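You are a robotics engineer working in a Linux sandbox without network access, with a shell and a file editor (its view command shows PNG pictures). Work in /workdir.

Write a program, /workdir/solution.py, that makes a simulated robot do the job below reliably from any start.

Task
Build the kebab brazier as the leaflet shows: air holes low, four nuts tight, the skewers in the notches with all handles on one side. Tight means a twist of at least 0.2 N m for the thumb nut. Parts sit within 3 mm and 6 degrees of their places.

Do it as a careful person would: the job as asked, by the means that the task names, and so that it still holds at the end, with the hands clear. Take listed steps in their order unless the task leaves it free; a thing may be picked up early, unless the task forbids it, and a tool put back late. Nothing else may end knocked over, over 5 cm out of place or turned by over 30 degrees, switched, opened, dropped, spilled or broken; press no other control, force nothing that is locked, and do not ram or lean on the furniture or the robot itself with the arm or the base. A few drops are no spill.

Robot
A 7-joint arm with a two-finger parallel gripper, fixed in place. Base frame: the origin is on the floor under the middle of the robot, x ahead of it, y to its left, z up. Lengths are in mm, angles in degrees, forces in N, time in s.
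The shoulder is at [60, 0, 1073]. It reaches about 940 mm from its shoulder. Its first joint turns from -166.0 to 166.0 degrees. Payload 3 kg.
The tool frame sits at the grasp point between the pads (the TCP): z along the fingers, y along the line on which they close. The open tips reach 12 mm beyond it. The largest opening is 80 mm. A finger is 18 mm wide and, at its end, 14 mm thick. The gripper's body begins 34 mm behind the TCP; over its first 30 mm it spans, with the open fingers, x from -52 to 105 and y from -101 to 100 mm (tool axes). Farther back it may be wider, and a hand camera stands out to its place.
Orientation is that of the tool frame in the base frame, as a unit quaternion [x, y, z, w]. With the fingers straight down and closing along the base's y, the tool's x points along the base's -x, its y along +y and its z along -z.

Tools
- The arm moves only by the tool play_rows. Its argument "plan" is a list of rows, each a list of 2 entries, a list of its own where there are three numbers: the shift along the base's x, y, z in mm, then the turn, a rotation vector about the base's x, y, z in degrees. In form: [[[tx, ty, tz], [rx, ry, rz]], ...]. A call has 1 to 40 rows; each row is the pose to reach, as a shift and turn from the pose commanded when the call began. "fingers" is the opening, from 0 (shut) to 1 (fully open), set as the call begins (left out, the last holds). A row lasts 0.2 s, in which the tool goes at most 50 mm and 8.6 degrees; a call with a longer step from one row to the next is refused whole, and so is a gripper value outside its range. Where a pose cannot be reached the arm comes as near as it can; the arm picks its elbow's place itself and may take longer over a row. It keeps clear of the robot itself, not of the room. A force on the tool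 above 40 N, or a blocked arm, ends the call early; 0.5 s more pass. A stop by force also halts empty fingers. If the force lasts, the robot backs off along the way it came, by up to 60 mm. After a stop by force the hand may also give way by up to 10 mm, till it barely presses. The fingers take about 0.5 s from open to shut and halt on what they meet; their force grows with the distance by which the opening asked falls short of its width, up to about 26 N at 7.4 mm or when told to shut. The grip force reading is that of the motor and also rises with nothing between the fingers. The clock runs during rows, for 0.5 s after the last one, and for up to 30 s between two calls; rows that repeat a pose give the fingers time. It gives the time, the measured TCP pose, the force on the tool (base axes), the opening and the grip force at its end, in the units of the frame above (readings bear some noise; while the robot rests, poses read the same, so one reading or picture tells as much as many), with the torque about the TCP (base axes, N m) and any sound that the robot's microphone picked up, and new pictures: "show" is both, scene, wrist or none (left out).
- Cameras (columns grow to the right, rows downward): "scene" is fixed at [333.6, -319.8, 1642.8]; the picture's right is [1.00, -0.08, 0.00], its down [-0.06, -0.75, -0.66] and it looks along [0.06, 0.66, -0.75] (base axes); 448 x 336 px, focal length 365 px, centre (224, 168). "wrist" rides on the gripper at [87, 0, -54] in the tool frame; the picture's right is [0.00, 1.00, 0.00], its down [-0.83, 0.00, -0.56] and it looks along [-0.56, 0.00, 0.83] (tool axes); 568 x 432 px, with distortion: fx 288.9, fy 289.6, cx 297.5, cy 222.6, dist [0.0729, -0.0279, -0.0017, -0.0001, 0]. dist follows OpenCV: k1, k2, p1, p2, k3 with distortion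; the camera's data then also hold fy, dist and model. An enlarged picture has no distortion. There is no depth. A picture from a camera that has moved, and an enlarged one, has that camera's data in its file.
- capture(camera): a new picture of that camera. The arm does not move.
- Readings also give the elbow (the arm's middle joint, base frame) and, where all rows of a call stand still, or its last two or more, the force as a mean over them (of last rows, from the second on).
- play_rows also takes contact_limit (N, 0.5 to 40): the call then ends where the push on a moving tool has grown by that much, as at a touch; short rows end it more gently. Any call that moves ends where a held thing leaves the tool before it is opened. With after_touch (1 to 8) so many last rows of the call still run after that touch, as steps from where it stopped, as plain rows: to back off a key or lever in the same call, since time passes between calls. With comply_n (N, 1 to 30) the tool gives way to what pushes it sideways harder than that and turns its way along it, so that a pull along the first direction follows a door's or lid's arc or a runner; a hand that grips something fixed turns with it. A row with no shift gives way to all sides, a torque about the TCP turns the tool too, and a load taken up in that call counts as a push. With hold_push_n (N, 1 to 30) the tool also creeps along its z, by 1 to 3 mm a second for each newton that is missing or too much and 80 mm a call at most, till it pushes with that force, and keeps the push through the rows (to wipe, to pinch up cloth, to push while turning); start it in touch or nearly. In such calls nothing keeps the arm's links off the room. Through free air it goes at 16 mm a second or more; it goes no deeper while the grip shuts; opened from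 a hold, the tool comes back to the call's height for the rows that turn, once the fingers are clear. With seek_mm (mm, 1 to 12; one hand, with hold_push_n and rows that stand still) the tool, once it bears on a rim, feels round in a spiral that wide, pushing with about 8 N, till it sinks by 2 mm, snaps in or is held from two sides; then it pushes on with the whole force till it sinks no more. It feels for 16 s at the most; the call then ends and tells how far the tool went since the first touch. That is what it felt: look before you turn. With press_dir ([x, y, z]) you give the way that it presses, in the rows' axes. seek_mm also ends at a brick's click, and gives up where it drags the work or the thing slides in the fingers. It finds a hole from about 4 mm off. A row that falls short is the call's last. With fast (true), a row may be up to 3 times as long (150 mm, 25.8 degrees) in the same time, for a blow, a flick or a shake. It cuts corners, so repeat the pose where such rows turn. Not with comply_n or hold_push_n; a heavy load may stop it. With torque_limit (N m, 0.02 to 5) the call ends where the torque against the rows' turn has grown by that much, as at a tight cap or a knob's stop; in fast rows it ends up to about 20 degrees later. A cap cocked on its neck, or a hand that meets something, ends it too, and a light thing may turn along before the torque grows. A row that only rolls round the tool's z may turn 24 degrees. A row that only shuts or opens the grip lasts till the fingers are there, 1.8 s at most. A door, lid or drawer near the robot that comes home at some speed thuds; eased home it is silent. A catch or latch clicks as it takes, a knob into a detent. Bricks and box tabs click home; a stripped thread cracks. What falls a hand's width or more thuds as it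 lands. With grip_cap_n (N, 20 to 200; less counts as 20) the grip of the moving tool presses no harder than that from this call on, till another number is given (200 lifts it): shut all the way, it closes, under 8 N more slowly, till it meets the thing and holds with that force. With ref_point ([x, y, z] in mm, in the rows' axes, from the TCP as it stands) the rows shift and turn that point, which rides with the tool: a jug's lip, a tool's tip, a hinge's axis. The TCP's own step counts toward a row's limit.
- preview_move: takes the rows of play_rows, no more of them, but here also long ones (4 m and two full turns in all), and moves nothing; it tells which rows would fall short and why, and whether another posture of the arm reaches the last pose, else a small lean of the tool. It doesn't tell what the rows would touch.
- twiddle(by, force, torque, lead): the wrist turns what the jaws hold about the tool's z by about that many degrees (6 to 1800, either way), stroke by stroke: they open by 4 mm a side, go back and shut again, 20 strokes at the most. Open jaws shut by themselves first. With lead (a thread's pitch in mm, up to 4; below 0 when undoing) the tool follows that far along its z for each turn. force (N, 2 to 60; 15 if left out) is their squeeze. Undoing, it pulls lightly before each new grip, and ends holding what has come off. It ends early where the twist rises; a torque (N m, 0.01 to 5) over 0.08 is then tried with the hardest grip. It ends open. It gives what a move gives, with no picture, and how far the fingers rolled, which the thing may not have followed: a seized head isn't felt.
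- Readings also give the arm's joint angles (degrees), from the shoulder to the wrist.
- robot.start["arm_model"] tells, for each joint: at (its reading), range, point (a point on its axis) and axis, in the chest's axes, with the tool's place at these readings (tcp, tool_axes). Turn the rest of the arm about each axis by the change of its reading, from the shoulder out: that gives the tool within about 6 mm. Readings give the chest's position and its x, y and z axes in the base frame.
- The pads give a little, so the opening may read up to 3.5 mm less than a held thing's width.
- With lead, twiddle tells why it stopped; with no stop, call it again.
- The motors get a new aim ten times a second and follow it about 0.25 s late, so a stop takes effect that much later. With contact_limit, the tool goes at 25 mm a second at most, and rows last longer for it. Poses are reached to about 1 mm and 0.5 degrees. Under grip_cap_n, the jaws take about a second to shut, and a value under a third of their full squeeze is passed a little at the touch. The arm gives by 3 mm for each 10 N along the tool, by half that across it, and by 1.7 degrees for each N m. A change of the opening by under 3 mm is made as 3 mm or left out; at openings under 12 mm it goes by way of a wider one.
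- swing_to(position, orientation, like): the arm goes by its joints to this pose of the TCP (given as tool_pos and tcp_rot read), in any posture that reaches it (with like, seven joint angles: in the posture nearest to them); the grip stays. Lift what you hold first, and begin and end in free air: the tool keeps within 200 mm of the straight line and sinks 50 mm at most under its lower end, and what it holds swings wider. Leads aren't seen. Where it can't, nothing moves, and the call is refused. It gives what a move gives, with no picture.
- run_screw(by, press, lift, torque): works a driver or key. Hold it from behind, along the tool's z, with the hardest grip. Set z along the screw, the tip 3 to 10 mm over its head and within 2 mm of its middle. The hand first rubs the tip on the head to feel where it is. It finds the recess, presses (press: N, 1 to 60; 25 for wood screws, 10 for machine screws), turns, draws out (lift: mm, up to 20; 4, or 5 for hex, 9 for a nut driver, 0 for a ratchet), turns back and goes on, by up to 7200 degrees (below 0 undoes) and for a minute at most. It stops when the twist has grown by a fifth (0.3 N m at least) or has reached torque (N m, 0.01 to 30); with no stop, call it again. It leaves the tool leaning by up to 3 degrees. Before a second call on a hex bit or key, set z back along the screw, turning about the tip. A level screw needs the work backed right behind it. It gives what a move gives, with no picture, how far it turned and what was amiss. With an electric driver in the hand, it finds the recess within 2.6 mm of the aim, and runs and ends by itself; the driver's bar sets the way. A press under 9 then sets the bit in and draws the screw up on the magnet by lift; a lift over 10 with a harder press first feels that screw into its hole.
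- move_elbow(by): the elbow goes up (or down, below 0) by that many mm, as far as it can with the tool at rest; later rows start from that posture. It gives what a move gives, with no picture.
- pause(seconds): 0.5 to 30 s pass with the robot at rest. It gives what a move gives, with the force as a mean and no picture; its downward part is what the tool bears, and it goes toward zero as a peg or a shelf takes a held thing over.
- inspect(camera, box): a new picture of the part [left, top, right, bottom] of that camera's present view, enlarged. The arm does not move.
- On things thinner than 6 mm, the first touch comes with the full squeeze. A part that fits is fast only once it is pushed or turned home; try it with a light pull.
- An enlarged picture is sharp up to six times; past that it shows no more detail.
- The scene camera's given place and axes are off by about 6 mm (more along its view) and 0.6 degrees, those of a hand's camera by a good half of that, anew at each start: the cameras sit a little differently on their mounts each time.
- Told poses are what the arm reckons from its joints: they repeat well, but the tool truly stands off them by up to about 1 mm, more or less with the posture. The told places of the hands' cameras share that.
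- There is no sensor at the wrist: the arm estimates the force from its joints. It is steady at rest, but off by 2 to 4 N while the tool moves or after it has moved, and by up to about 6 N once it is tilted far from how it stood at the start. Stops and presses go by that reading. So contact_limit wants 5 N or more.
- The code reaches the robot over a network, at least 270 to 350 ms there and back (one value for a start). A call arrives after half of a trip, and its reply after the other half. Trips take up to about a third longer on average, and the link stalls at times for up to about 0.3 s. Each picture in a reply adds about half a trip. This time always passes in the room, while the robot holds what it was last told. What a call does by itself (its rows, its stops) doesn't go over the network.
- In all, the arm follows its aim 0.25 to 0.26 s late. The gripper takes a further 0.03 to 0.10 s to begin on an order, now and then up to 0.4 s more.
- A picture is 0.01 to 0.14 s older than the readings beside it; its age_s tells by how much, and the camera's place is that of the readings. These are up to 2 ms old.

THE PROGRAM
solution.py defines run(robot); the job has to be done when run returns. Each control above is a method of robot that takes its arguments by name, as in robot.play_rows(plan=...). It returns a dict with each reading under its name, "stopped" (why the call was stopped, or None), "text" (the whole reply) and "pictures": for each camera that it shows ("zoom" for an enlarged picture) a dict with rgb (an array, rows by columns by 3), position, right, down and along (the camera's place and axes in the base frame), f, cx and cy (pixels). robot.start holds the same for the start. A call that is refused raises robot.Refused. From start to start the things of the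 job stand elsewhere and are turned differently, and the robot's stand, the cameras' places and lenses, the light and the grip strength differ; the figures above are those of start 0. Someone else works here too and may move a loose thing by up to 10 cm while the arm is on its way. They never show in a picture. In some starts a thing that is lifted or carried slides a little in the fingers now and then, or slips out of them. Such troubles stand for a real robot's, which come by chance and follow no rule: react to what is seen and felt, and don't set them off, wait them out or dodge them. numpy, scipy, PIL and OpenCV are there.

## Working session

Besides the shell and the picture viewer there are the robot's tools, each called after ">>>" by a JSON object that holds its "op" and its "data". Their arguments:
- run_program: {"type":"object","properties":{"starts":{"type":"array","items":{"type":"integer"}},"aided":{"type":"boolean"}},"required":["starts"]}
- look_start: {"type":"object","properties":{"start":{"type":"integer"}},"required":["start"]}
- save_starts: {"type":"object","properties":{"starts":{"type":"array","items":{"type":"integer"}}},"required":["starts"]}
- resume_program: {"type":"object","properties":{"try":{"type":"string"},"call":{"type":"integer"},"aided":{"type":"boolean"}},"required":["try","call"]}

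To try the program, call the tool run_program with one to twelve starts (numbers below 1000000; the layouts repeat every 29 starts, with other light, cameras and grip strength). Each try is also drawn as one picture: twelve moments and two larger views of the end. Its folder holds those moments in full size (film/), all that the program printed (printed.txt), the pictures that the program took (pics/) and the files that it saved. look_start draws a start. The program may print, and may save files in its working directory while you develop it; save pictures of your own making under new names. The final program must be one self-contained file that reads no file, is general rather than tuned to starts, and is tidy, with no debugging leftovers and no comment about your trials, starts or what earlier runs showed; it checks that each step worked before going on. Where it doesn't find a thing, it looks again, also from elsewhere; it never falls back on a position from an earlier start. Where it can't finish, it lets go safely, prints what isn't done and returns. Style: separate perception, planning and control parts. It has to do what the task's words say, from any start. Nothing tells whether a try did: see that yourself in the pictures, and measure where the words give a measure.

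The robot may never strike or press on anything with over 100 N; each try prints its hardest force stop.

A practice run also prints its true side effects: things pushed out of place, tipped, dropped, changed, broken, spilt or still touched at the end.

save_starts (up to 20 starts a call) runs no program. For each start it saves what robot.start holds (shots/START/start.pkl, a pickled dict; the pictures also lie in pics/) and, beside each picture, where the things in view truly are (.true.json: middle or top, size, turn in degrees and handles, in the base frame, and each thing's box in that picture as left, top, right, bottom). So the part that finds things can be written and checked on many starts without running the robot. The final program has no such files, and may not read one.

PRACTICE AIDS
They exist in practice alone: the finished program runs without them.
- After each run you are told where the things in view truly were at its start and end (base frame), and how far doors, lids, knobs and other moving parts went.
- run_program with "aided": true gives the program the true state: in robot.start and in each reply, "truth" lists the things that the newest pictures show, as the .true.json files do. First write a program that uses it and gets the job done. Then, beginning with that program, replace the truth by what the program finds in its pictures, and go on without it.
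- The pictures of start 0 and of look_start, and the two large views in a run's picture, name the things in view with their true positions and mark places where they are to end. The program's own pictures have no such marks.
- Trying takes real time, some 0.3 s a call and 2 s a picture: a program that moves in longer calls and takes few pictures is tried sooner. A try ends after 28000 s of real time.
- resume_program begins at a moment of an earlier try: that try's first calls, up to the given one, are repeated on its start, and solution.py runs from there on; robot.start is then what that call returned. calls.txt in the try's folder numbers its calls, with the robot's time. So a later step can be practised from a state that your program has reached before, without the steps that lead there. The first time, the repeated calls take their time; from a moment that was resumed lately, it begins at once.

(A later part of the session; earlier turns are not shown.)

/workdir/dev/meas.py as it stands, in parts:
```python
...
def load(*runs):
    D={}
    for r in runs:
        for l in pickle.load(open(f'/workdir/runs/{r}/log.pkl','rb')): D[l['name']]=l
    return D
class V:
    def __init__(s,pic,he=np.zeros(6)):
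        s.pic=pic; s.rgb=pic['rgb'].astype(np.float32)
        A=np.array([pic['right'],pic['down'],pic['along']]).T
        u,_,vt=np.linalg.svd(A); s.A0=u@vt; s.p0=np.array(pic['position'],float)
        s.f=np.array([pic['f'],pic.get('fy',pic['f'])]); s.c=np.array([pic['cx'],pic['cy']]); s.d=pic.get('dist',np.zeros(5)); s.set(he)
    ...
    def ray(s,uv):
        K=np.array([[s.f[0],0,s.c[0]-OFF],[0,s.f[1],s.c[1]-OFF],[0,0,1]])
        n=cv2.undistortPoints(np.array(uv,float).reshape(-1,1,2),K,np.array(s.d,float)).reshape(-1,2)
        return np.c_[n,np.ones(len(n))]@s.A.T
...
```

```bash
cd /workdir; mkdir -p src
cat > src/10_geometry.py <<'E'
# ----------------------------------------------------------------------------
# Geometry: poses are 4 x 4 matrices, solids are lists of convex vertex sets
# ----------------------------------------------------------------------------

UP = np.array([0.0, 0.0, 1.0])


def pose(position=(0, 0, 0), rotation=None):
    result = np.eye(4)
    result[:3, 3] = position
    if rotation is not None:
        result[:3, :3] = rotation
    return result


def shift(x=0.0, y=0.0, z=0.0):
    return pose((x, y, z))


def turn(x=0.0, y=0.0, z=0.0):
    """The pose of a rotation vector in degrees."""
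    return pose(rotation=cv2.Rodrigues(np.radians([x, y, z]))[0])


def level_pose(x, y, z, yaw):
    return shift(x, y, z) @ turn(z=yaw)


def nudge(step):
    """The pose of a six-vector: shift in mm, then rotation vector in degrees."""
    return shift(*step[:3]) @ turn(*step[3:6])


def inverse(frame):
    return pose(-frame[:3, :3].T @ frame[:3, 3], frame[:3, :3].T)


def transform(frame, points):
    return np.asarray(points, float) @ frame[:3, :3].T + frame[:3, 3]


def rotation_between(start, end):
    """Rotation vector in degrees, base axes, that takes one pose's axes to the other's."""
    return Rotation.from_matrix(end[:3, :3] @ start[:3, :3].T).as_rotvec(degrees=True)


def distance(first, second):
    return float(np.linalg.norm(first[:3, 3] - second[:3, 3]))


def angle(first, second):
    return float(np.linalg.norm(rotation_between(first, second)))


def blend(start, end, share):
    rotation = turn(*(rotation_between(start, end) * share))[:3, :3] @ start[:3, :3]
    return pose(start[:3, 3] + (end[:3, 3] - start[:3, 3]) * share, rotation)


def bearing(vector):
    return float(np.degrees(np.arctan2(vector[1], vector[0])))


def yaw_of(frame):
    return bearing(frame[:3, 0])


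def tilt_of(frame):
    return float(np.degrees(np.arccos(np.clip(frame[2, 2], -1, 1))))


def heading(degrees):
    return np.array([np.cos(np.radians(degrees)), np.sin(np.radians(degrees)), 0.0])


def wrap(degrees, period=360.0):
    return (degrees + period / 2) % period - period / 2


def unit(vector):
    return vector / (np.linalg.norm(vector, axis=-1, keepdims=True) + 1e-12)


def downward(position, yaw, pitch=0.0, roll=0.0):
    """Tool pose with the fingers down and the camera toward yaw; pitch raises the camera."""
    return level_pose(*position, yaw) @ turn(x=180) @ turn(x=roll) @ turn(y=pitch)


def box(xs, ys, zs):
    return np.array([(x, y, z) for x in xs for y in ys for z in zs], float)


def lathe(*rings, centre=(0, 0), sides=24):
    """A convex solid of revolution about z, from (radius, z) rings."""
    angles = np.arange(sides) * 2 * np.pi / sides
    return np.vstack([np.c_[centre[0] + radius * np.cos(angles), centre[1] + radius * np.sin(angles),
                            np.full(sides, z)] for radius, z in rings])


def placed(frame, solid):
    return [transform(frame, piece) for piece in solid]
E
cat > src/30_camera.py <<'E'
# ----------------------------------------------------------------------------
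# Perception: cameras and the fit of a known solid to its outline in pictures
# ----------------------------------------------------------------------------

class Lens:
    """Projection between a camera's frame and its pixels."""

    FIELD = 1.45

    def __init__(self, picture):
        self.focal = np.array([picture["f"], picture.get("fy", picture["f"])], float)
        self.centre = np.array([picture["cx"], picture["cy"]], float) - 0.5
        self.distortion = np.array(picture.get("dist", np.zeros(5)), float)
        self.size = np.array(picture["rgb"].shape[1::-1])

    def project(self, points):
        flat = points[..., :2] / np.maximum(points[..., 2:], 1e-3)
        x, y = flat[..., 0], flat[..., 1]
        k1, k2, p1, p2, k3 = self.distortion
        square = np.minimum(x * x + y * y, self.FIELD ** 2)
        radial = 1 + square * (k1 + square * (k2 + square * k3))
        xy = np.clip(x * y, -2, 2)
        bent = np.stack([x * radial + 2 * p1 * xy + p2 * (square + 2 * np.minimum(x * x, 4)),
                         y * radial + p1 * (square + 2 * np.minimum(y * y, 4)) + 2 * p2 * xy], -1)
        return bent * self.focal + self.centre

    def rays(self, pixels):
        matrix = np.array([[self.focal[0], 0, self.centre[0]], [0, self.focal[1], self.centre[1]], [0, 0, 1]])
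        flat = cv2.undistortPoints(np.array(pixels, float).reshape(-1, 1, 2), matrix, self.distortion)
        return np.c_[flat.reshape(-1, 2), np.ones(len(flat))]

    def inside(self, pixels, margin=0.0):
        return np.all((pixels >= margin) & (pixels <= self.size - 1 - margin), axis=-1)


def told_camera_pose(picture):
    left, _, right = np.linalg.svd(np.array([picture["right"], picture["down"], picture["along"]], float).T)
    return pose(picture["position"], left @ right)


class View:
    """A white-balanced picture with its camera's pose and the solids that hide parts of it."""

    def __init__(self, picture, correction=np.eye(4), balance=np.ones(3), tool=None, blockers=()):
        self.lens = Lens(picture)
        self.rgb = picture["rgb"].astype(np.float32) * np.float32(balance)
        self.told = told_camera_pose(picture)
        self.pose = self.told @ correction
        self.tool = tool
        self.blockers = list(blockers)
        self.cues = {}

    @property
    def position(self):
        return self.pose[:3, 3]

    def cue(self, colour):
        if colour not in self.cues:
            self.cues[colour] = colour(cv2.GaussianBlur(self.rgb, (0, 0), 0.7)).astype(np.float32)
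        return self.cues[colour]

    def project(self, points):
        return self.lens.project(transform(inverse(self.pose), points))

    def at_height(self, pixels, height):
        rays = self.lens.rays(pixels) @ self.pose[:3, :3].T
        return self.position + rays * ((height - self.position[2]) / np.minimum(rays[:, 2], -1e-3))[:, None]

    def pixel_size(self, point):
        return float(np.linalg.norm(point - self.position) / self.lens.focal[0])

    def mask(self, solid, grow=0):
        """The pixels that a solid covers."""
        image = np.zeros(self.rgb.shape[:2], np.uint8)
        for piece in placed(inverse(self.pose), solid):
            corners = rim(piece)
            if corners is not None:
                share = np.linspace(0, 1, 12, endpoint=False)[None, :, None]
                line = corners[:, None] * (1 - share) + np.roll(corners, -1, 0)[:, None] * share
                pixels = np.clip(self.lens.project(line.reshape(-1, 3)), -20000, 20000)
                cv2.fillPoly(image, [np.round(pixels).astype(np.int32)], 1)
        if grow:
            image = cv2.dilate(image, np.ones((2 * grow + 1,) * 2, np.uint8))
        return image > 0

    def unblocked(self):
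        if "free" not in self.cues:
            self.cues["free"] = ~self.mask(self.blockers, 2)
        return self.cues["free"]


def rim(piece, near=8.0):
    """The corners, in order, of the outline of a convex piece that is given in a camera's frame."""
    ahead, behind = piece[piece[:, 2] >= near], piece[piece[:, 2] < near]
    if len(ahead) and len(behind):
        share = (ahead[:, None, 2:] - near) / (ahead[:, None, 2:] - behind[None, :, 2:])
        ahead = np.vstack([ahead, (ahead[:, None] * (1 - share) + behind[None] * share).reshape(-1, 3)])
    if len(ahead) < 3:
        return None
    order = cv2.convexHull((1000 * ahead[:, :2] / ahead[:, 2:]).astype(np.float32), returnPoints=False)[:, 0]
    return ahead[order] if len(order) > 2 else None


def outline(view, solid, frame, spacing):
    """Points of a solid's visible outline (in its own frame), their pixels and outward normals."""
    to_camera = inverse(view.pose) @ frame
    focal = view.lens.focal[0]
    rims = [corners for corners in map(rim, placed(to_camera, solid)) if corners is not None]
    if not rims:
        return np.zeros((0, 3)), np.zeros((0, 2)), np.zeros((0, 2))
    flats = [corners[:, :2] / corners[:, 2:] * focal for corners in rims]
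    points, ahead, owner = [], [], []
    for index, (corners, flat) in enumerate(zip(rims, flats)):
        lengths = np.linalg.norm(np.roll(flat, -1, 0) - flat, axis=1)
        run = np.r_[0, np.cumsum(lengths)]
        marks = np.arange(min(spacing, run[-1]) / 2, run[-1], spacing)
        first = np.searchsorted(run, marks) - 1
        start, end = corners[first], np.roll(corners, -1, 0)[first]
        share = ((marks - run[first]) / lengths[first])[:, None]
        share = share / end[:, 2:] / (share / end[:, 2:] + (1 - share) / start[:, 2:])
        points.append(start + (end - start) * share)
        ahead.append(points[-1] + unit(end - start) * 0.05)
        owner.append(np.full(len(marks), index))
    points, ahead, owner = np.vstack(points), np.vstack(ahead), np.concatenate(owner)
    pixels = view.lens.project(points)
    keep = view.lens.inside(pixels, 4)
    points, ahead, owner, pixels = points[keep], ahead[keep], owner[keep], pixels[keep]
    along = unit(view.lens.project(ahead) - pixels)
    normals = np.c_[along[:, 1], -along[:, 0]]
    probes = points[:, :2] / points[:, 2:] * focal + 2.5 * normals
    keep = view.unblocked()[tuple(np.round(pixels[:, ::-1]).astype(int).T)]
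    for index, flat in enumerate(flats):
        edges = np.roll(flat, -1, 0) - flat
        outward = np.c_[edges[:, 1], -edges[:, 0]]
        keep &= (owner == index) | np.any(probes @ outward.T > np.sum(flat * outward, 1), axis=1)
    return transform(inverse(to_camera), points[keep]), pixels[keep], normals[keep]


def sample(image, pixels):
    pixels = pixels.astype(np.float32)
    return cv2.remap(image, pixels[..., 0], pixels[..., 1], cv2.INTER_LINEAR, borderMode=cv2.BORDER_REPLICATE)


def find_edges(view, colour, pixels, normals, reach):
    """How far along each normal the colour ends, in pixels; NaN where no edge shows."""
    if not len(pixels):
        return np.zeros(0)
    steps = np.arange(-np.ceil(reach) - 4, np.ceil(reach) + 4.1, 0.5)
    lines = pixels[:, None] + normals[:, None] * steps[None, :, None]
    drop = -6.5 * gaussian_filter1d(sample(view.cue(colour), lines), 2.0, axis=1, order=1)
    usable = sample(view.unblocked().astype(np.uint8), lines) > 0
    usable &= view.lens.inside(lines, 1) & (np.abs(steps) <= reach)
    peaks = usable & (drop >= np.roll(drop, 1, 1)) & (drop >= np.roll(drop, -1, 1))
    merit = np.where(peaks, drop, 0) * (1 - 0.4 * np.abs(steps) / reach)
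    best = np.clip(merit.argmax(1), 8, len(steps) - 9)
    rows = np.arange(len(best))[:, None]
    found = merit.max(1) > 0.12

    # Colour ratios are not linear in the blur, so the edge itself is placed by plain intensity.
    window = sample(view.rgb, lines)[rows, best[:, None] + np.arange(-8, 9)]
    contrast = unit(window[:, 2:5].mean(1) - window[:, 12:15].mean(1))
    slope = -gaussian_filter1d(np.einsum("nsc,nc->ns", window, contrast), 1.4, axis=1, order=1)
    peak = slope[:, 5:12].argmax(1) + 5
    before, at, after = slope[rows, peak[:, None] + np.arange(-1, 2)].T
    fraction = np.clip(0.5 * (before - after) / np.minimum(before - 2 * at + after, -1e-6), -1, 1)
    return np.where(found, steps[best] + 0.5 * (peak - 8 + fraction), np.nan)


Feature = namedtuple("Feature", "solid colour")
Edges = namedtuple("Edges", "points pixels normals")
Fit = namedtuple("Fit", "pose support count")


def match_outline(view, features, frame, reach, spacing=4.0):
    """The edges near the expected outlines, and the number of outline points that were tried."""
    matches, tried = [], 0
    for feature in features:
        points, pixels, normals = outline(view, feature.solid, frame, spacing)
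        offsets = find_edges(view, feature.colour, pixels, normals, reach)
        good = np.isfinite(offsets)
        matches.append((points[good], (pixels + normals * offsets[:, None])[good], normals[good]))
        tried += len(points)
    return Edges(*map(np.vstack, zip(*matches))), tried


def edge_errors(lens, to_camera, edges):
    return np.sum((lens.project(transform(to_camera, edges.points)) - edges.pixels) * edges.normals, axis=1)


def robust_solve(errors, start, spread, scale, rounds=4):
    """Gauss-Newton with outliers weighted down and a prior of that spread about zero."""
    values = np.array(start, float)
    prior = 1.0 / np.asarray(spread, float) ** 2
    for _ in range(rounds):
        error = errors(values)
        jacobian = np.stack([(errors(values + 0.01 * axis) - error) / 0.01 for axis in np.eye(len(values))], 1)
        weighted = jacobian.T / (1 + (error / scale) ** 2) ** 2 / max(scale, 1.0) ** 2
        values -= np.linalg.solve(weighted @ jacobian + np.diag(prior), weighted @ error + prior * values)
    return values


def fit_pose(views, features, guess, spread, search, pivot=np.eye(4)):
    """Refine a solid's pose from its outlines.

    spread is the expected error of the guess along and about the axes of pivot (a frame on the
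    solid), 0 where it is exact. search is how far off, in mm, the outline may lie at first.
    """
    spread = np.asarray(spread, float)
    free = spread > 0

    def moved(values):
        step = np.zeros(6)
        step[free] = values
        return guess @ pivot @ nudge(step) @ inverse(pivot)

    cameras = [inverse(view.pose) for view in views]
    grain = [view.pixel_size(transform(guess, pivot[:3, 3])) for view in views]
    values = np.zeros(free.sum())
    finest = min(grain)
    for reach in np.geomspace(max(search / finest, 3.0), 2.5, 3 + int(np.log2(1 + search / finest))):
        matches = [match_outline(view, features, moved(values), max(reach * finest / size, 2.5))
                   for view, size in zip(views, grain)]
        if sum(len(edges.points) for edges, _ in matches) < 6:
            return Fit(guess, 0.0, 0)

        def errors(trial):
            frame = moved(trial)
            return np.concatenate([edge_errors(view.lens, camera @ frame, edges)
                                   for view, camera, (edges, _) in zip(views, cameras, matches)])

        values = robust_solve(errors, values, spread[free], max(0.55 * reach, 0.8))
    count = int(np.sum(np.abs(errors(values)) < max(1.2, 0.25 / finest)))
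    return Fit(moved(values), count / sum(tried for _, tried in matches), count)
E
cat > src/50_kinematics.py <<'E'
# ----------------------------------------------------------------------------
# Planning: the arm's kinematics
# ----------------------------------------------------------------------------

class Kinematics:
    """Forward and inverse kinematics, with the elbow kept up."""

    STRETCH_MARGIN = 4.0
    JOINT_MARGIN = np.array([10.0, 8.0, 10.0, 6.0, 10.0, 8.0, 14.0])

    def __init__(self, start):
        model = start["arm_model"]
        chest = pose(start["chest position"], np.array(start["chest axes"], float).T)
        self.rest = np.array(model["at"], float)
        self.limits = np.array(model["range"], float)
        self.points = transform(chest, model["point"])
        self.axes = unit(np.array(model["axis"], float) @ chest[:3, :3].T)
        self.tool = chest @ pose(model["tcp"], Rotation.from_matrix(np.array(model["tool_axes"]).T).as_matrix())
        self.shoulder = self.points[1]
        self.span = np.linalg.norm(self.points[3] - self.points[1]) + np.linalg.norm(self.points[5] - self.points[3])
        wrist = transform(inverse(self.tool), self.points[5])
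        self.wrist_back, self.wrist_aside = -wrist[2], np.hypot(wrist[0], wrist[1])

    def chain(self, joints):
        """The tool's pose and each joint's point and axis."""
        frame, points, axes = np.eye(4), [], []
        for point, axis, change in zip(self.points, self.axes, joints - self.rest):
            points.append(frame[:3, :3] @ point + frame[:3, 3])
            axes.append(frame[:3, :3] @ axis)
            link = turn(*(axis * change))
            link[:3, 3] = point - link[:3, :3] @ point
            frame = frame @ link
        return frame @ self.tool, np.array(points), np.array(axes)

    def forward(self, joints):
        return self.chain(joints)[0]

    def slack(self, tool):
        """How many mm of the arm's length are to spare at a pose."""
        shoulder = transform(inverse(tool), self.shoulder)
        aside = np.hypot(shoulder[0], shoulder[1]) - self.wrist_aside
        return self.span - self.STRETCH_MARGIN - np.hypot(aside, shoulder[2] + self.wrist_back)

    def azimuth(self, point):
        return bearing(point - self.shoulder)

    def radius(self, point):
        return float(np.linalg.norm((point - self.shoulder)[:2]))

    def solve(self, tool):
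        """Joint angles for a pose, or None if it is out of reach or too near a joint's end."""
        if self.slack(tool) < 0:
            return None
        azimuth = self.azimuth(transform(tool, (0, 0, -self.wrist_back)))
        middle = self.limits[6].mean()
        roll = middle + wrap(azimuth - bearing(np.cross(UP, tool[:3, 1])) + 180 - middle)
        joints = np.array([azimuth, 25.0, 0.0, 105.0, 0.0, 55.0, roll])
        for _ in range(40):
            frame, points, axes = self.chain(joints)
            error = np.r_[tool[:3, 3] - frame[:3, 3], 5 * rotation_between(frame, tool), -joints[2]]
            if np.linalg.norm(error[:6]) < 0.3:
                inside = np.minimum(joints - self.limits[:, 0], self.limits[:, 1] - joints)
                return joints if np.all(inside > self.JOINT_MARGIN) else None
            jacobian = np.vstack([np.radians(np.cross(axes, frame[:3, 3] - points)).T, 5 * axes.T, np.eye(7)[2]])
            step = np.linalg.solve(jacobian.T @ jacobian + 0.002 * np.eye(7), jacobian.T @ error)
            joints = joints + step * min(1.0, 25 / np.abs(step).max())
        return None
E
cat > src/00_head.py <<'E'
"""Builds the kebab brazier of the leaflet. Lengths are in mm, angles in degrees, forces in N."""

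from collections import namedtuple
from itertools import product

import cv2
import numpy as np
from scipy.ndimage import gaussian_filter1d
from scipy.spatial.transform import Rotation
E
cat > dev/build.py <<'E'
import sys,glob
parts=[open(f).read().strip('\n') for f in sorted(glob.glob('/workdir/src/*.py'))]
core='\n\n\n'.join(parts)+'\n'
open('/workdir/dev/core.py','w').write(core)
tail=''.join('\n\n'+open(f).read() for f in sys.argv[1:])
open('/workdir/solution.py','w').write(core+tail)
compile(core+tail,'solution.py','exec')
print('built',len((core+tail).splitlines()),'lines')
E
python3 dev/build.py; cat > tmp/t1.py <<'E'
import sys,pickle,time; sys.path.insert(0,'/workdir/dev')
from core import *
np.set_printoptions(suppress=True,precision=1,linewidth=200)
for s in (0,5):
    k=Kinematics(pickle.load(open(f'/workdir/shots/{s}/start.pkl','rb')))
    t=time.time()
    for T in (downward((200,700,950),220),downward((600,200,950),400),downward((380,451,980),135),downward((244,805,800),310),downward((244,805,800),310,0,10),downward((183,349,755),250),downward((475,769,795),62,25)):
        print(k.solve(T),round(k.slack(T),1))
    print(time.time()-t)
E
python3 tmp/t1.py
python3 - <<'E'
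import sys; sys.path.insert(0,'/workdir/dev')
from meas import *
np.set_printoptions(suppress=True,precision=1,linewidth=200)
D=load('005_start0','006_start0'); he=np.load('/workdir/tmp/he0.npy')
# finger landmarks in the tool frame
l=D['fing0z']; v=V(l['pic'],he)
def tool_at(uv,axis,val,l=l,v=v):
    r=v.ray(uv)@l['R']; p=(v.p-l['p'])@l['R']; return p+r*((val-p[axis])/r[:,axis])[:,None]
print(tool_at([(1322-1136,937-868),(1368-1136,937-868),(1521-1136,937-868),(1566-1136,938-868),(1307-1136,1063-868),(1361-1136,1062-868),(1533-1136,1064-868),(1587-1136,1066-868)],0,9))
print(tool_at([(1294-1136,1067-868),(1372-1136,1067-868),(1150-1136,1245-868),(1245-1136,1238-868),(1320-1136,1238-868)],0,10))
print(tool_at([(1378-1136,1160-868),(1510-1136,1161-868)],0,-9))
E
```

```text
built 416 lines
[78.7 36.  -0.  84.4 -0.  59.6 38.7] 84.0
None 220.4
[ 54.6   7.1   0.  123.9  -0.   49.   99.6] 236.7
None -25.2
[ 78.3  74.6  -0.   40.   -7.3  57.7 -48.3] 0.7
[ 70.6  19.8   0.  158.    0.    2.2   0.6] 412.4
None -2.6
0.006311655044555664
[78.7 36.1  0.  84.3  0.  59.6 38.7] 83.8
None 220.0
[ 54.6   7.1  -0.  123.9   0.   49.   99.6] 236.4
None -25.4
[ 78.2  74.9  -0.   39.4  -7.3  58.  -48.3] 0.5
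[ 70.5  19.8   0.  158.    0.1   2.2   0.5] 412.2
None -2.8
0.006268739700317383
[[  9.  -12.6   9.3]
 [  9.   -7.5   9.3]
 [  9.    9.3   9.5]
 [  9.   14.3   9.4]
 [  9.  -12.5  -6. ]
 [  9.   -7.3  -5.8]
 [  9.    9.1  -5.9]
 [  9.   14.3  -6. ]]
[[ 10.  -13.5  -7. ]
 [ 10.   -6.2  -7. ]
 [ 10.  -23.  -22.6]
 [ 10.  -15.6 -22. ]
 [ 10.   -9.6 -22. ]]
[[-9.  -6.2 -5.8]
 [-9.   8.  -5.7]]
```

```bash
cd /workdir; cat > src/70_arm.py <<'E'
# ----------------------------------------------------------------------------
# Control: the arm and the gripper
# ----------------------------------------------------------------------------

class Setback(Exception):
    """A step did not work out; the hand is free to try again."""


class Arm:
    """Moves to absolute poses and keeps the latest readings."""

    FULL_OPENING = 80.0
    ROW_TIME = 0.2

    def __init__(self, robot):
        self.robot = robot
        self.kinematics = Kinematics(robot.start)
        self.read(robot.start)
        self.aim = self.pose.copy()

    def read(self, reply):
        self.pose = pose(reply["tool_pos"], Rotation.from_quat(reply["tcp_rot"]).as_matrix())
        self.joints = np.array(reply["joint angles"], float)
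        self.opening = reply["opening"]
        self.force = np.array(reply.get("mean force", reply["wrist_force"]), float)
        self.stopped = reply.get("stopped")
        self.text = reply["text"]

    def swing(self, tool):
        joints = self.kinematics.solve(tool)
        self.read(self.robot.swing_to(position=tool[:3, 3].tolist(),
                                      orientation=Rotation.from_matrix(tool[:3, :3]).as_quat().tolist(),
                                      like=joints.tolist()))
        self.aim = tool.copy()
        self.rest()

    def rest(self, seconds=0.5):
        self.read(self.robot.pause(seconds=seconds))

    def play(self, poses, **options):
        plan = [[(row[:3, 3] - self.aim[:3, 3]).tolist(), rotation_between(self.aim, row).tolist()] for row in poses]
        self.read(self.robot.play_rows(plan=plan, **options))
        self.aim = self.pose.copy() if self.stopped else poses[-1].copy()

    def slide(self, tool, speed=120.0, **options):
        """Go straight to a pose, easing in and out."""
        rows = max(distance(self.aim, tool) / (speed * self.ROW_TIME), angle(self.aim, tool) / 5.0, 1.0)
        rows = min(int(np.ceil(rows)), 38)
        shares = 0.5 - 0.5 * np.cos(np.pi * np.arange(1, rows + 1) / rows)
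        self.play([blend(self.aim, tool, share) for share in shares] + [tool], **options)

    def set_opening(self, width, **options):
        self.play([self.aim] * 4, fingers=float(np.clip(width / self.FULL_OPENING, 0, 1)), **options)
E
cat > dev/tail_survey.py <<'E'
def run(robot):
    import pickle
    arm = Arm(robot); L=[]
    def shot(name,box=None):
        pic=robot.capture(camera='wrist')['pictures']['wrist'] if box is None else robot.inspect(camera='wrist',box=box)['pictures']['zoom']
        L.append(dict(name=name,pic=pic,tool=arm.pose.copy(),opening=arm.opening,q=arm.joints))
    T=robot.start['truth']
    az=np.mean([arm.kinematics.azimuth(np.array(t['centre'])) for t in T if t['name'] in('coal grate',)])-24
    for k,d in enumerate((0,25,50,-25,-50)):
        p=arm.kinematics.shoulder+heading(az+d)*600
        arm.swing(downward(p,az+d+180,17)); shot('sv%d'%k)
        if d in(25,-25): shot('svz%d'%k,[120,90,475,360])
    p=arm.kinematics.shoulder+heading(az)*620; p[2]=990
    for k,y in enumerate((90,180,270,350)):
        arm.swing(downward(p+heading(az+y)*30,az+y,10)); shot('cal%d'%k)
        if k==1:
            shot('padL',[105,285,235,385]); shot('padR',[370,285,500,385])
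    pickle.dump(dict(L=L,start={k:v for k,v in robot.start.items()}),open('log.pkl','wb'))
E
python3 dev/build.py dev/tail_survey.py
```

```text
built 491 lines
```

>>> {"op": "run_program", "data": {"starts": [0,1,2,5,7,10,14,15], "aided": true}}

```text
start 0: the program ran to its end; ended at 47 s after 31 calls; force stops 0; side effects: none; picture: runs/008_start0/film.png
truly, at the start (base frame, mm): corner post middle [287.0, 336.0, 771.0], turned -158.0 degrees; corner post middle [423.0, 654.0, 771.0], turned -127.0 degrees; corner post middle [183.0, 349.0, 771.0], turned -143.0 degrees; corner post middle [464.0, 529.0, 771.0], turned 22.0 degrees; long plate middle [212.0, 778.0, 775.0], turned -50.0 degrees; short plate middle [139.0, 800.0, 775.0], turned -50.0 degrees; notched rail middle [4.0, 521.0, 749.0], turned -48.0 degrees; long plate middle [244.0, 805.0, 775.0], turned -50.0 degrees; short plate middle [222.0, 702.0, 775.0], turned -50.0 degrees; notched rail middle [51.0, 549.0, 749.0], turned -47.0 degrees; coal grate middle [103.0, 623.0, 766.0], turned -36.0 degrees; short skewer middle [498.0, 275.0, 764.0], turned -46.0 degrees; short skewer middle [696.0, 111.0, 746.0], turned -28.0 degrees; short skewer middle [592.0, 257.0, 764.0], turned -47.0 degrees; short skewer middle [623.0, 225.0, 764.0], turned -47.0 degrees; short skewer middle [653.0, 193.0, 764.0], turned -47.0 degrees
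truly, at the end (base frame, mm): corner post middle [287.0, 336.0, 771.0], turned -158.0 degrees; corner post middle [423.0, 654.0, 771.0], turned -127.0 degrees; corner post middle [183.0, 349.0, 771.0], turned -143.0 degrees; corner post middle [464.0, 529.0, 771.0], turned 22.0 degrees; long plate middle [212.0, 778.0, 775.0], turned -50.0 degrees; short plate middle [139.0, 800.0, 775.0], turned -50.0 degrees; notched rail middle [4.0, 521.0, 749.0], turned -48.0 degrees; long plate middle [244.0, 805.0, 775.0], turned -50.0 degrees; short plate middle [222.0, 702.0, 775.0], turned -50.0 degrees; notched rail middle [51.0, 549.0, 749.0], turned -47.0 degrees; coal grate middle [103.0, 623.0, 766.0], turned -36.0 degrees; short skewer middle [498.0, 275.0, 764.0], turned -46.0 degrees; short skewer middle [696.0, 111.0, 746.0], turned -28.0 degrees; short skewer middle [592.0, 257.0, 764.0], turned -47.0 degrees; short skewer middle [623.0, 225.0, 764.0], turned -47.0 degrees; short skewer middle [653.0, 193.0, 764.0], turned -47.0 degrees

start 1: the program ran to its end; ended at 44 s after 31 calls; force stops 0; side effects: none; picture: runs/008_start1/film.png
truly, at the start (base frame, mm): corner post middle [562.0, 615.0, 771.0], turned -60.0 degrees; corner post middle [580.0, 106.0, 771.0], turned 66.0 degrees; corner post middle [512.0, 313.0, 771.0], turned -76.0 degrees; corner post middle [300.0, 449.0, 771.0], turned 48.0 degrees; long plate middle [394.0, 706.0, 775.0], turned -37.0 degrees; short plate middle [317.0, 710.0, 775.0], turned -37.0 degrees; notched rail middle [166.0, 485.0, 749.0], turned -47.0 degrees; long plate middle [419.0, 739.0, 775.0], turned -37.0 degrees; short plate middle [420.0, 634.0, 775.0], turned -37.0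 degrees; notched rail middle [165.0, 557.0, 749.0], turned -46.0 degrees; coal grate middle [279.0, 588.0, 766.0], turned -52.0 degrees; short skewer middle [701.0, 279.0, 766.0], turned -37.0 degrees; short skewer middle [772.0, 278.0, 764.0], turned -36.0 degrees; short skewer middle [808.0, 252.0, 764.0], turned -36.0 degrees; short skewer middle [887.0, 101.0, 746.0], turned -56.0 degrees; short skewer middle [879.0, 200.0, 764.0], turned -36.0 degrees
truly, at the end (base frame, mm): corner post middle [562.0, 615.0, 771.0], turned -60.0 degrees; corner post middle [580.0, 106.0, 771.0], turned 66.0 degrees; corner post middle [512.0, 313.0, 771.0], turned -76.0 degrees; corner post middle [300.0, 449.0, 771.0], turned 48.0 degrees; long plate middle [394.0, 706.0, 775.0], turned -37.0 degrees; short plate middle [317.0, 710.0, 775.0], turned -37.0 degrees; notched rail middle [166.0, 485.0, 749.0], turned -47.0 degrees; long plate middle [419.0, 739.0, 775.0], turned -37.0 degrees; short plate middle [420.0, 634.0, 775.0], turned -37.0 degrees; notched rail middle [165.0, 557.0, 749.0], turned -46.0 degrees; coal grate middle [279.0, 588.0, 766.0], turned -52.0 degrees; short skewer middle [701.0, 279.0, 766.0], turned -37.0 degrees; thumb nut middle [346.0, 425.0, 753.0], turned 169.0 degrees; thumb nut middle [609.0, 157.0, 753.0], turned 66.0 degrees; thumb nut middle [426.0, 291.0, 753.0], turned -14.0 degrees; thumb nut middle [372.0, 473.0, 753.0], turned -35.0 degrees

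start 2: the program ran to its end; ended at 44 s after 31 calls; force stops 0; side effects: none; picture: runs/008_start2/film.png
truly, at the start (base frame, mm): corner post middle [446.0, 274.0, 771.0], turned -31.0 degrees; corner post middle [420.0, 315.0, 771.0], turned 107.0 degrees; corner post middle [413.0, 217.0, 771.0], turned -41.0 degrees; corner post middle [339.0, 395.0, 771.0], turned 25.0 degrees; long plate middle [340.0, 664.0, 775.0], turned -43.0 degrees; short plate middle [264.0, 677.0, 775.0], turned -43.0 degrees; notched rail middle [129.0, 460.0, 749.0], turned -53.0 degrees; long plate middle [368.0, 694.0, 775.0], turned -43.0 degrees; short plate middle [357.0, 589.0, 775.0], turned -43.0 degrees; notched rail middle [177.0, 498.0, 749.0], turned -45.0 degrees; coal grate middle [276.0, 541.0, 766.0], turned -52.0 degrees; short skewer middle [793.0, -17.0, 746.0], turned 126.0 degrees; short skewer middle [671.0, 216.0, 746.0], turned -20.0 degrees; short skewer middle [793.0, 204.0, 764.0], turned -50.0 degrees; short skewer middle [821.0, 170.0, 764.0], turned -50.0 degrees; short skewer middle [849.0, 136.0, 764.0], turned -50.0 degrees
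truly, at the end (base frame, mm): corner post middle [446.0, 274.0, 771.0], turned -31.0 degrees; corner post middle [420.0, 315.0, 771.0], turned 107.0 degrees; corner post middle [413.0, 217.0, 771.0], turned -41.0 degrees; corner post middle [339.0, 395.0, 771.0], turned 25.0 degrees; long plate middle [340.0, 664.0, 775.0], turned -43.0 degrees; short plate middle [264.0, 677.0, 775.0], turned -43.0 degrees; notched rail middle [129.0, 460.0, 749.0], turned -53.0 degrees; long plate middle [368.0, 694.0, 775.0], turned -43.0 degrees; short plate middle [357.0, 589.0, 775.0], turned -43.0 degrees; notched rail middle [177.0, 498.0, 749.0], turned -45.0 degrees; coal grate middle [276.0, 541.0, 766.0], turned -52.0 degrees; short skewer middle [793.0, -17.0, 746.0], turned 126.0 degrees; short skewer middle [671.0, 216.0, 746.0], turned -20.0 degrees; thumb nut middle [324.0, 306.0, 753.0], turned -56.0 degrees; thumb nut middle [592.0, 484.0, 753.0], turned -81.0 degrees; thumb nut middle [375.0, 185.0, 753.0], turned -85.0 degrees

start 5: the program ran to its end; ended at 46 s after 31 calls; force stops 0; side effects: none; picture: runs/008_start5/film.png
truly, at the start (base frame, mm): corner post middle [319.0, 316.0, 771.0], turned 151.0 degrees; corner post middle [497.0, 580.0, 771.0], turned 99.0 degrees; corner post middle [585.0, 288.0, 771.0], turned 129.0 degrees; corner post middle [591.0, 483.0, 771.0], turned -68.0 degrees; long plate middle [309.0, 712.0, 775.0], turned -59.0 degrees; short plate middle [240.0, 745.0, 775.0], turned -59.0 degrees; notched rail middle [90.0, 496.0, 749.0], turned -44.0 degrees; long plate middle [345.0, 733.0, 775.0], turned -59.0 degrees; short plate middle [306.0, 635.0, 775.0], turned -59.0 degrees;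 notched rail middle [177.0, 480.0, 749.0], turned -45.0 degrees; coal grate middle [191.0, 629.0, 766.0], turned -46.0 degrees; short skewer middle [664.0, 264.0, 764.0], turned -34.0 degrees; short skewer middle [513.0, 72.0, 746.0], turned -149.0 degrees; short skewer middle [738.0, 259.0, 764.0], turned 130.0 degrees; short skewer middle [773.0, 190.0, 764.0], turned -34.0 degrees; short skewer middle [855.0, 133.0, 746.0], turned 116.0 degrees
truly, at the end (base frame, mm): corner post middle [319.0, 316.0, 771.0], turned 151.0 degrees; corner post middle [497.0, 580.0, 771.0], turned 99.0 degrees; corner post middle [585.0, 288.0, 771.0], turned 129.0 degrees; corner post middle [591.0, 483.0, 771.0], turned -68.0 degrees; long plate middle [309.0, 712.0, 775.0], turned -59.0 degrees; short plate middle [240.0, 745.0, 775.0], turned -59.0 degrees; notched rail middle [90.0, 496.0, 749.0], turned -44.0 degrees; long plate middle [345.0, 733.0, 775.0], turned -59.0 degrees; short plate middle [306.0, 635.0, 775.0], turned -59.0 degrees; notched rail middle [177.0, 480.0, 749.0], turned -45.0 degrees; coal grate middle [191.0, 629.0, 766.0], turned -46.0 degrees; short skewer middle [664.0, 264.0, 764.0], turned -34.0 degrees; short skewer middle [513.0, 72.0, 746.0], turned -149.0 degrees; short skewer middle [738.0, 259.0, 764.0], turned 130.0 degrees; short skewer middle [773.0, 190.0, 764.0], turned -34.0 degrees; short skewer middle [855.0, 133.0, 746.0], turned 116.0 degrees

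start 7: the program ran to its end; ended at 42 s after 31 calls; force stops 0; side effects: none; picture: runs/008_start7/film.png
truly, at the start (base frame, mm): corner post middle [122.0, 743.0, 771.0], turned -62.0 degrees; corner post middle [444.0, 221.0, 771.0], turned 30.0 degrees; corner post middle [409.0, 351.0, 771.0], turned -118.0 degrees; corner post middle [490.0, 254.0, 771.0], turned 102.0 degrees; long plate middle [371.0, 701.0, 775.0], turned -55.0 degrees; short plate middle [300.0, 729.0, 775.0], turned -55.0 degrees; notched rail middle [102.0, 535.0, 749.0], turned 138.0 degrees; long plate middle [405.0, 725.0, 775.0], turned -55.0 degrees; short plate middle [374.0, 625.0, 775.0], turned -55.0 degrees; notched rail middle [164.0, 565.0, 749.0], turned -49.0 degrees; coal grate middle [253.0, 611.0, 766.0], turned -42.0 degrees; short skewer middle [719.0, 312.0, 764.0], turned -52.0 degrees; short skewer middle [865.0, 128.0, 746.0], turned -41.0 degrees; short skewer middle [774.0, 243.0, 764.0], turned -52.0 degrees; short skewer middle [803.0, 308.0, 766.0], turned 127.0 degrees; short skewer middle [844.0, 221.0, 764.0], turned 122.0 degrees
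truly, at the end (base frame, mm): corner post middle [122.0, 743.0, 771.0], turned -62.0 degrees; corner post middle [444.0, 221.0, 771.0], turned 30.0 degrees; corner post middle [409.0, 351.0, 771.0], turned -118.0 degrees; corner post middle [490.0, 254.0, 771.0], turned 102.0 degrees; long plate middle [371.0, 701.0, 775.0], turned -55.0 degrees; short plate middle [300.0, 729.0, 775.0], turned -55.0 degrees; notched rail middle [102.0, 535.0, 749.0], turned 138.0 degrees; long plate middle [405.0, 725.0, 775.0], turned -55.0 degrees; short plate middle [374.0, 625.0, 775.0], turned -55.0 degrees; notched rail middle [164.0, 565.0, 749.0], turned -49.0 degrees; coal grate middle [253.0, 611.0, 766.0], turned -42.0 degrees; short skewer middle [719.0, 312.0, 764.0], turned -52.0 degrees; short skewer middle [865.0, 128.0, 746.0], turned -41.0 degrees; short skewer middle [774.0, 243.0, 764.0], turned -52.0 degrees; short skewer middle [803.0, 308.0, 766.0], turned 127.0 degrees; short skewer middle [844.0, 221.0, 764.0], turned 122.0 degrees

start 10: the program ran to its end; ended at 44 s after 31 calls; force stops 0; side effects: none; picture: runs/008_start10/film.png
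truly, at the start (base frame, mm): corner post middle [457.0, 560.0, 771.0], turned 115.0 degrees; corner post middle [656.0, 512.0, 771.0], turned -118.0 degrees; corner post middle [502.0, 288.0, 771.0], turned -165.0 degrees; corner post middle [680.0, 473.0, 771.0], turned 61.0 degrees; long plate middle [386.0, 709.0, 775.0], turned -50.0 degrees; short plate middle [313.0, 731.0, 775.0], turned -50.0 degrees; notched rail middle [273.0, 383.0, 749.0], turned 139.0 degrees; long plate middle [418.0, 736.0, 775.0], turned -50.0 degrees; short plate middle [395.0, 633.0, 775.0], turned -50.0 degrees; notched rail middle [227.0, 510.0, 749.0], turned -45.0 degrees; coal grate middle [285.0, 559.0, 766.0], turned -49.0 degrees; short skewer middle [850.0, 217.0, 766.0], turned 144.0 degrees; short skewer middle [740.0, 224.0, 764.0], turned -41.0 degrees; short skewer middle [792.0, 13.0, 746.0], turned 131.0 degrees; short skewer middle [639.0, 260.0, 746.0], turned -49.0 degrees; short skewer middle [840.0, 138.0, 764.0], turned -41.0 degrees
truly, at the end (base frame, mm): corner post middle [457.0, 560.0, 771.0], turned 115.0 degrees; corner post middle [656.0, 512.0, 771.0], turned -118.0 degrees; corner post middle [502.0, 288.0, 771.0], turned -165.0 degrees; corner post middle [680.0, 473.0, 771.0], turned 61.0 degrees; long plate middle [386.0, 709.0, 775.0], turned -50.0 degrees; short plate middle [313.0, 731.0, 775.0], turned -50.0 degrees; notched rail middle [273.0, 383.0, 749.0], turned 139.0 degrees; long plate middle [418.0, 736.0, 775.0], turned -50.0 degrees; short plate middle [395.0, 633.0, 775.0], turned -50.0 degrees; notched rail middle [227.0, 510.0, 749.0], turned -45.0 degrees; coal grate middle [285.0, 559.0, 766.0], turned -49.0 degrees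; short skewer middle [850.0, 217.0, 766.0], turned 144.0 degrees; short skewer middle [740.0, 224.0, 764.0], turned -41.0 degrees; short skewer middle [792.0, 13.0, 746.0], turned 131.0 degrees; short skewer middle [639.0, 260.0, 746.0], turned -49.0 degrees; short skewer middle [840.0, 138.0, 764.0], turned -41.0 degrees

start 14: the program ran to its end; ended at 47 s after 31 calls; force stops 0; side effects: none; picture: runs/008_start14/film.png
truly, at the start (base frame, mm): corner post middle [569.0, 2.0, 771.0], turned 26.0 degrees; corner post middle [591.0, -136.0, 771.0], turned -32.0 degrees; corner post middle [801.0, 142.0, 771.0], turned -15.0 degrees; corner post middle [628.0, -212.0, 771.0], turned 132.0 degrees; long plate middle [808.0, 304.0, 775.0], turned -113.0 degrees; short plate middle [794.0, 379.0, 775.0], turned -113.0 degrees; notched rail middle [502.0, 296.0, 749.0], turned -93.0 degrees; long plate middle [847.0, 288.0, 775.0], turned -113.0 degrees; short plate middle [745.0, 261.0, 775.0], turned -113.0 degrees; notched rail middle [557.0, 198.0, 749.0], turned -94.0 degrees; coal grate middle [650.0, 287.0, 766.0], turned -93.0 degrees; short skewer middle [692.0, -426.0, 765.0], turned -94.0 degrees; short skewer middle [741.0, -291.0, 764.0], turned -92.0 degrees; short skewer middle [740.0, -335.0, 764.0], turned -92.0 degrees; short skewer middle [738.0, -379.0, 764.0], turned -92.0 degrees; short skewer middle [672.0, -525.0, 746.0], turned -109.0 degrees
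truly, at the end (base frame, mm): corner post middle [569.0, 2.0, 771.0], turned 26.0 degrees; corner post middle [591.0, -136.0, 771.0], turned -32.0 degrees; corner post middle [801.0, 142.0, 771.0], turned -15.0 degrees; corner post middle [628.0, -212.0, 771.0], turned 132.0 degrees; long plate middle [808.0, 304.0, 775.0], turned -113.0 degrees; short plate middle [794.0, 379.0, 775.0], turned -113.0 degrees; notched rail middle [502.0, 296.0, 749.0], turned -93.0 degrees; long plate middle [847.0, 288.0, 775.0], turned -113.0 degrees; short plate middle [745.0, 261.0, 775.0], turned -113.0 degrees; notched rail middle [557.0, 198.0, 749.0], turned -94.0 degrees; coal grate middle [650.0, 287.0, 766.0], turned -93.0 degrees; short skewer middle [692.0, -426.0, 765.0], turned -94.0 degrees; short skewer middle [741.0, -291.0, 764.0], turned -92.0 degrees; short skewer middle [740.0, -335.0, 764.0], turned -92.0 degrees; short skewer middle [738.0, -379.0, 764.0], turned -92.0 degrees; short skewer middle [672.0, -525.0, 746.0], turned -109.0 degrees

start 15: the program ran to its end; ended at 46 s after 31 calls; force stops 0; side effects: none; picture: runs/008_start15/film.png
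truly, at the start (base frame, mm): corner post middle [666.0, 585.0, 771.0], turned 39.0 degrees; corner post middle [652.0, 539.0, 771.0], turned 25.0 degrees; corner post middle [504.0, 366.0, 771.0], turned 0.0 degrees; corner post middle [496.0, 281.0, 771.0], turned 128.0 degrees; long plate middle [409.0, 735.0, 775.0], turned -22.0 degrees; short plate middle [334.0, 720.0, 775.0], turned -22.0 degrees; notched rail middle [180.0, 546.0, 749.0], turned -37.0 degrees; long plate middle [425.0, 774.0, 775.0], turned -22.0 degrees; short plate middle [452.0, 672.0, 775.0], turned -22.0 degrees; notched rail middle [230.0, 577.0, 749.0], turned -44.0 degrees; coal grate middle [253.0, 663.0, 766.0], turned -44.0 degrees; short skewer middle [678.0, 354.0, 764.0], turned -42.0 degrees; short skewer middle [711.0, 325.0, 764.0], turned -42.0 degrees; short skewer middle [744.0, 295.0, 764.0], turned -42.0 degrees; short skewer middle [777.0, 266.0, 764.0], turned -42.0 degrees; short skewer middle [856.0, 98.0, 746.0], turned -67.0 degrees
truly, at the end (base frame, mm): corner post middle [666.0, 585.0, 771.0], turned 39.0 degrees; corner post middle [652.0, 539.0, 771.0], turned 25.0 degrees; corner post middle [504.0, 366.0, 771.0], turned 0.0 degrees; corner post middle [496.0, 281.0, 771.0], turned 128.0 degrees; long plate middle [409.0, 735.0, 775.0], turned -22.0 degrees; short plate middle [334.0, 720.0, 775.0], turned -22.0 degrees; notched rail middle [180.0, 546.0, 749.0], turned -37.0 degrees; long plate middle [425.0, 774.0, 775.0], turned -22.0 degrees; short plate middle [452.0, 672.0, 775.0], turned -22.0 degrees; notched rail middle [230.0, 577.0, 749.0], turned -44.0 degrees; coal grate middle [253.0, 663.0, 766.0], turned -44.0 degrees; short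 skewer middle [678.0, 354.0, 764.0], turned -42.0 degrees; short skewer middle [711.0, 325.0, 764.0], turned -42.0 degrees; short skewer middle [856.0, 98.0, 746.0], turned -67.0 degrees; thumb nut middle [396.0, 466.0, 753.0], turned 48.0 degrees; thumb nut middle [410.0, 354.0, 753.0], turned 57.0 degrees
```

```bash
cd /workdir; python3 - <<'E'
import pickle,cv2,numpy as np
ims=[]
for s,names in ((1,('sv0','svz1','svz3')),(5,('sv0','svz1','svz3')),(7,('cal1','svz1','svz3'))):
    L={l['name']:l for l in pickle.load(open(f'runs/008_start{s}/log.pkl','rb'))['L']}
    ims.append(np.hstack([L[n]['pic']['rgb'][:432,:568,::-1] for n in names]))
cv2.imwrite('tmp/a.png',np.vstack(ims))
E
```

```text
(no output)
```

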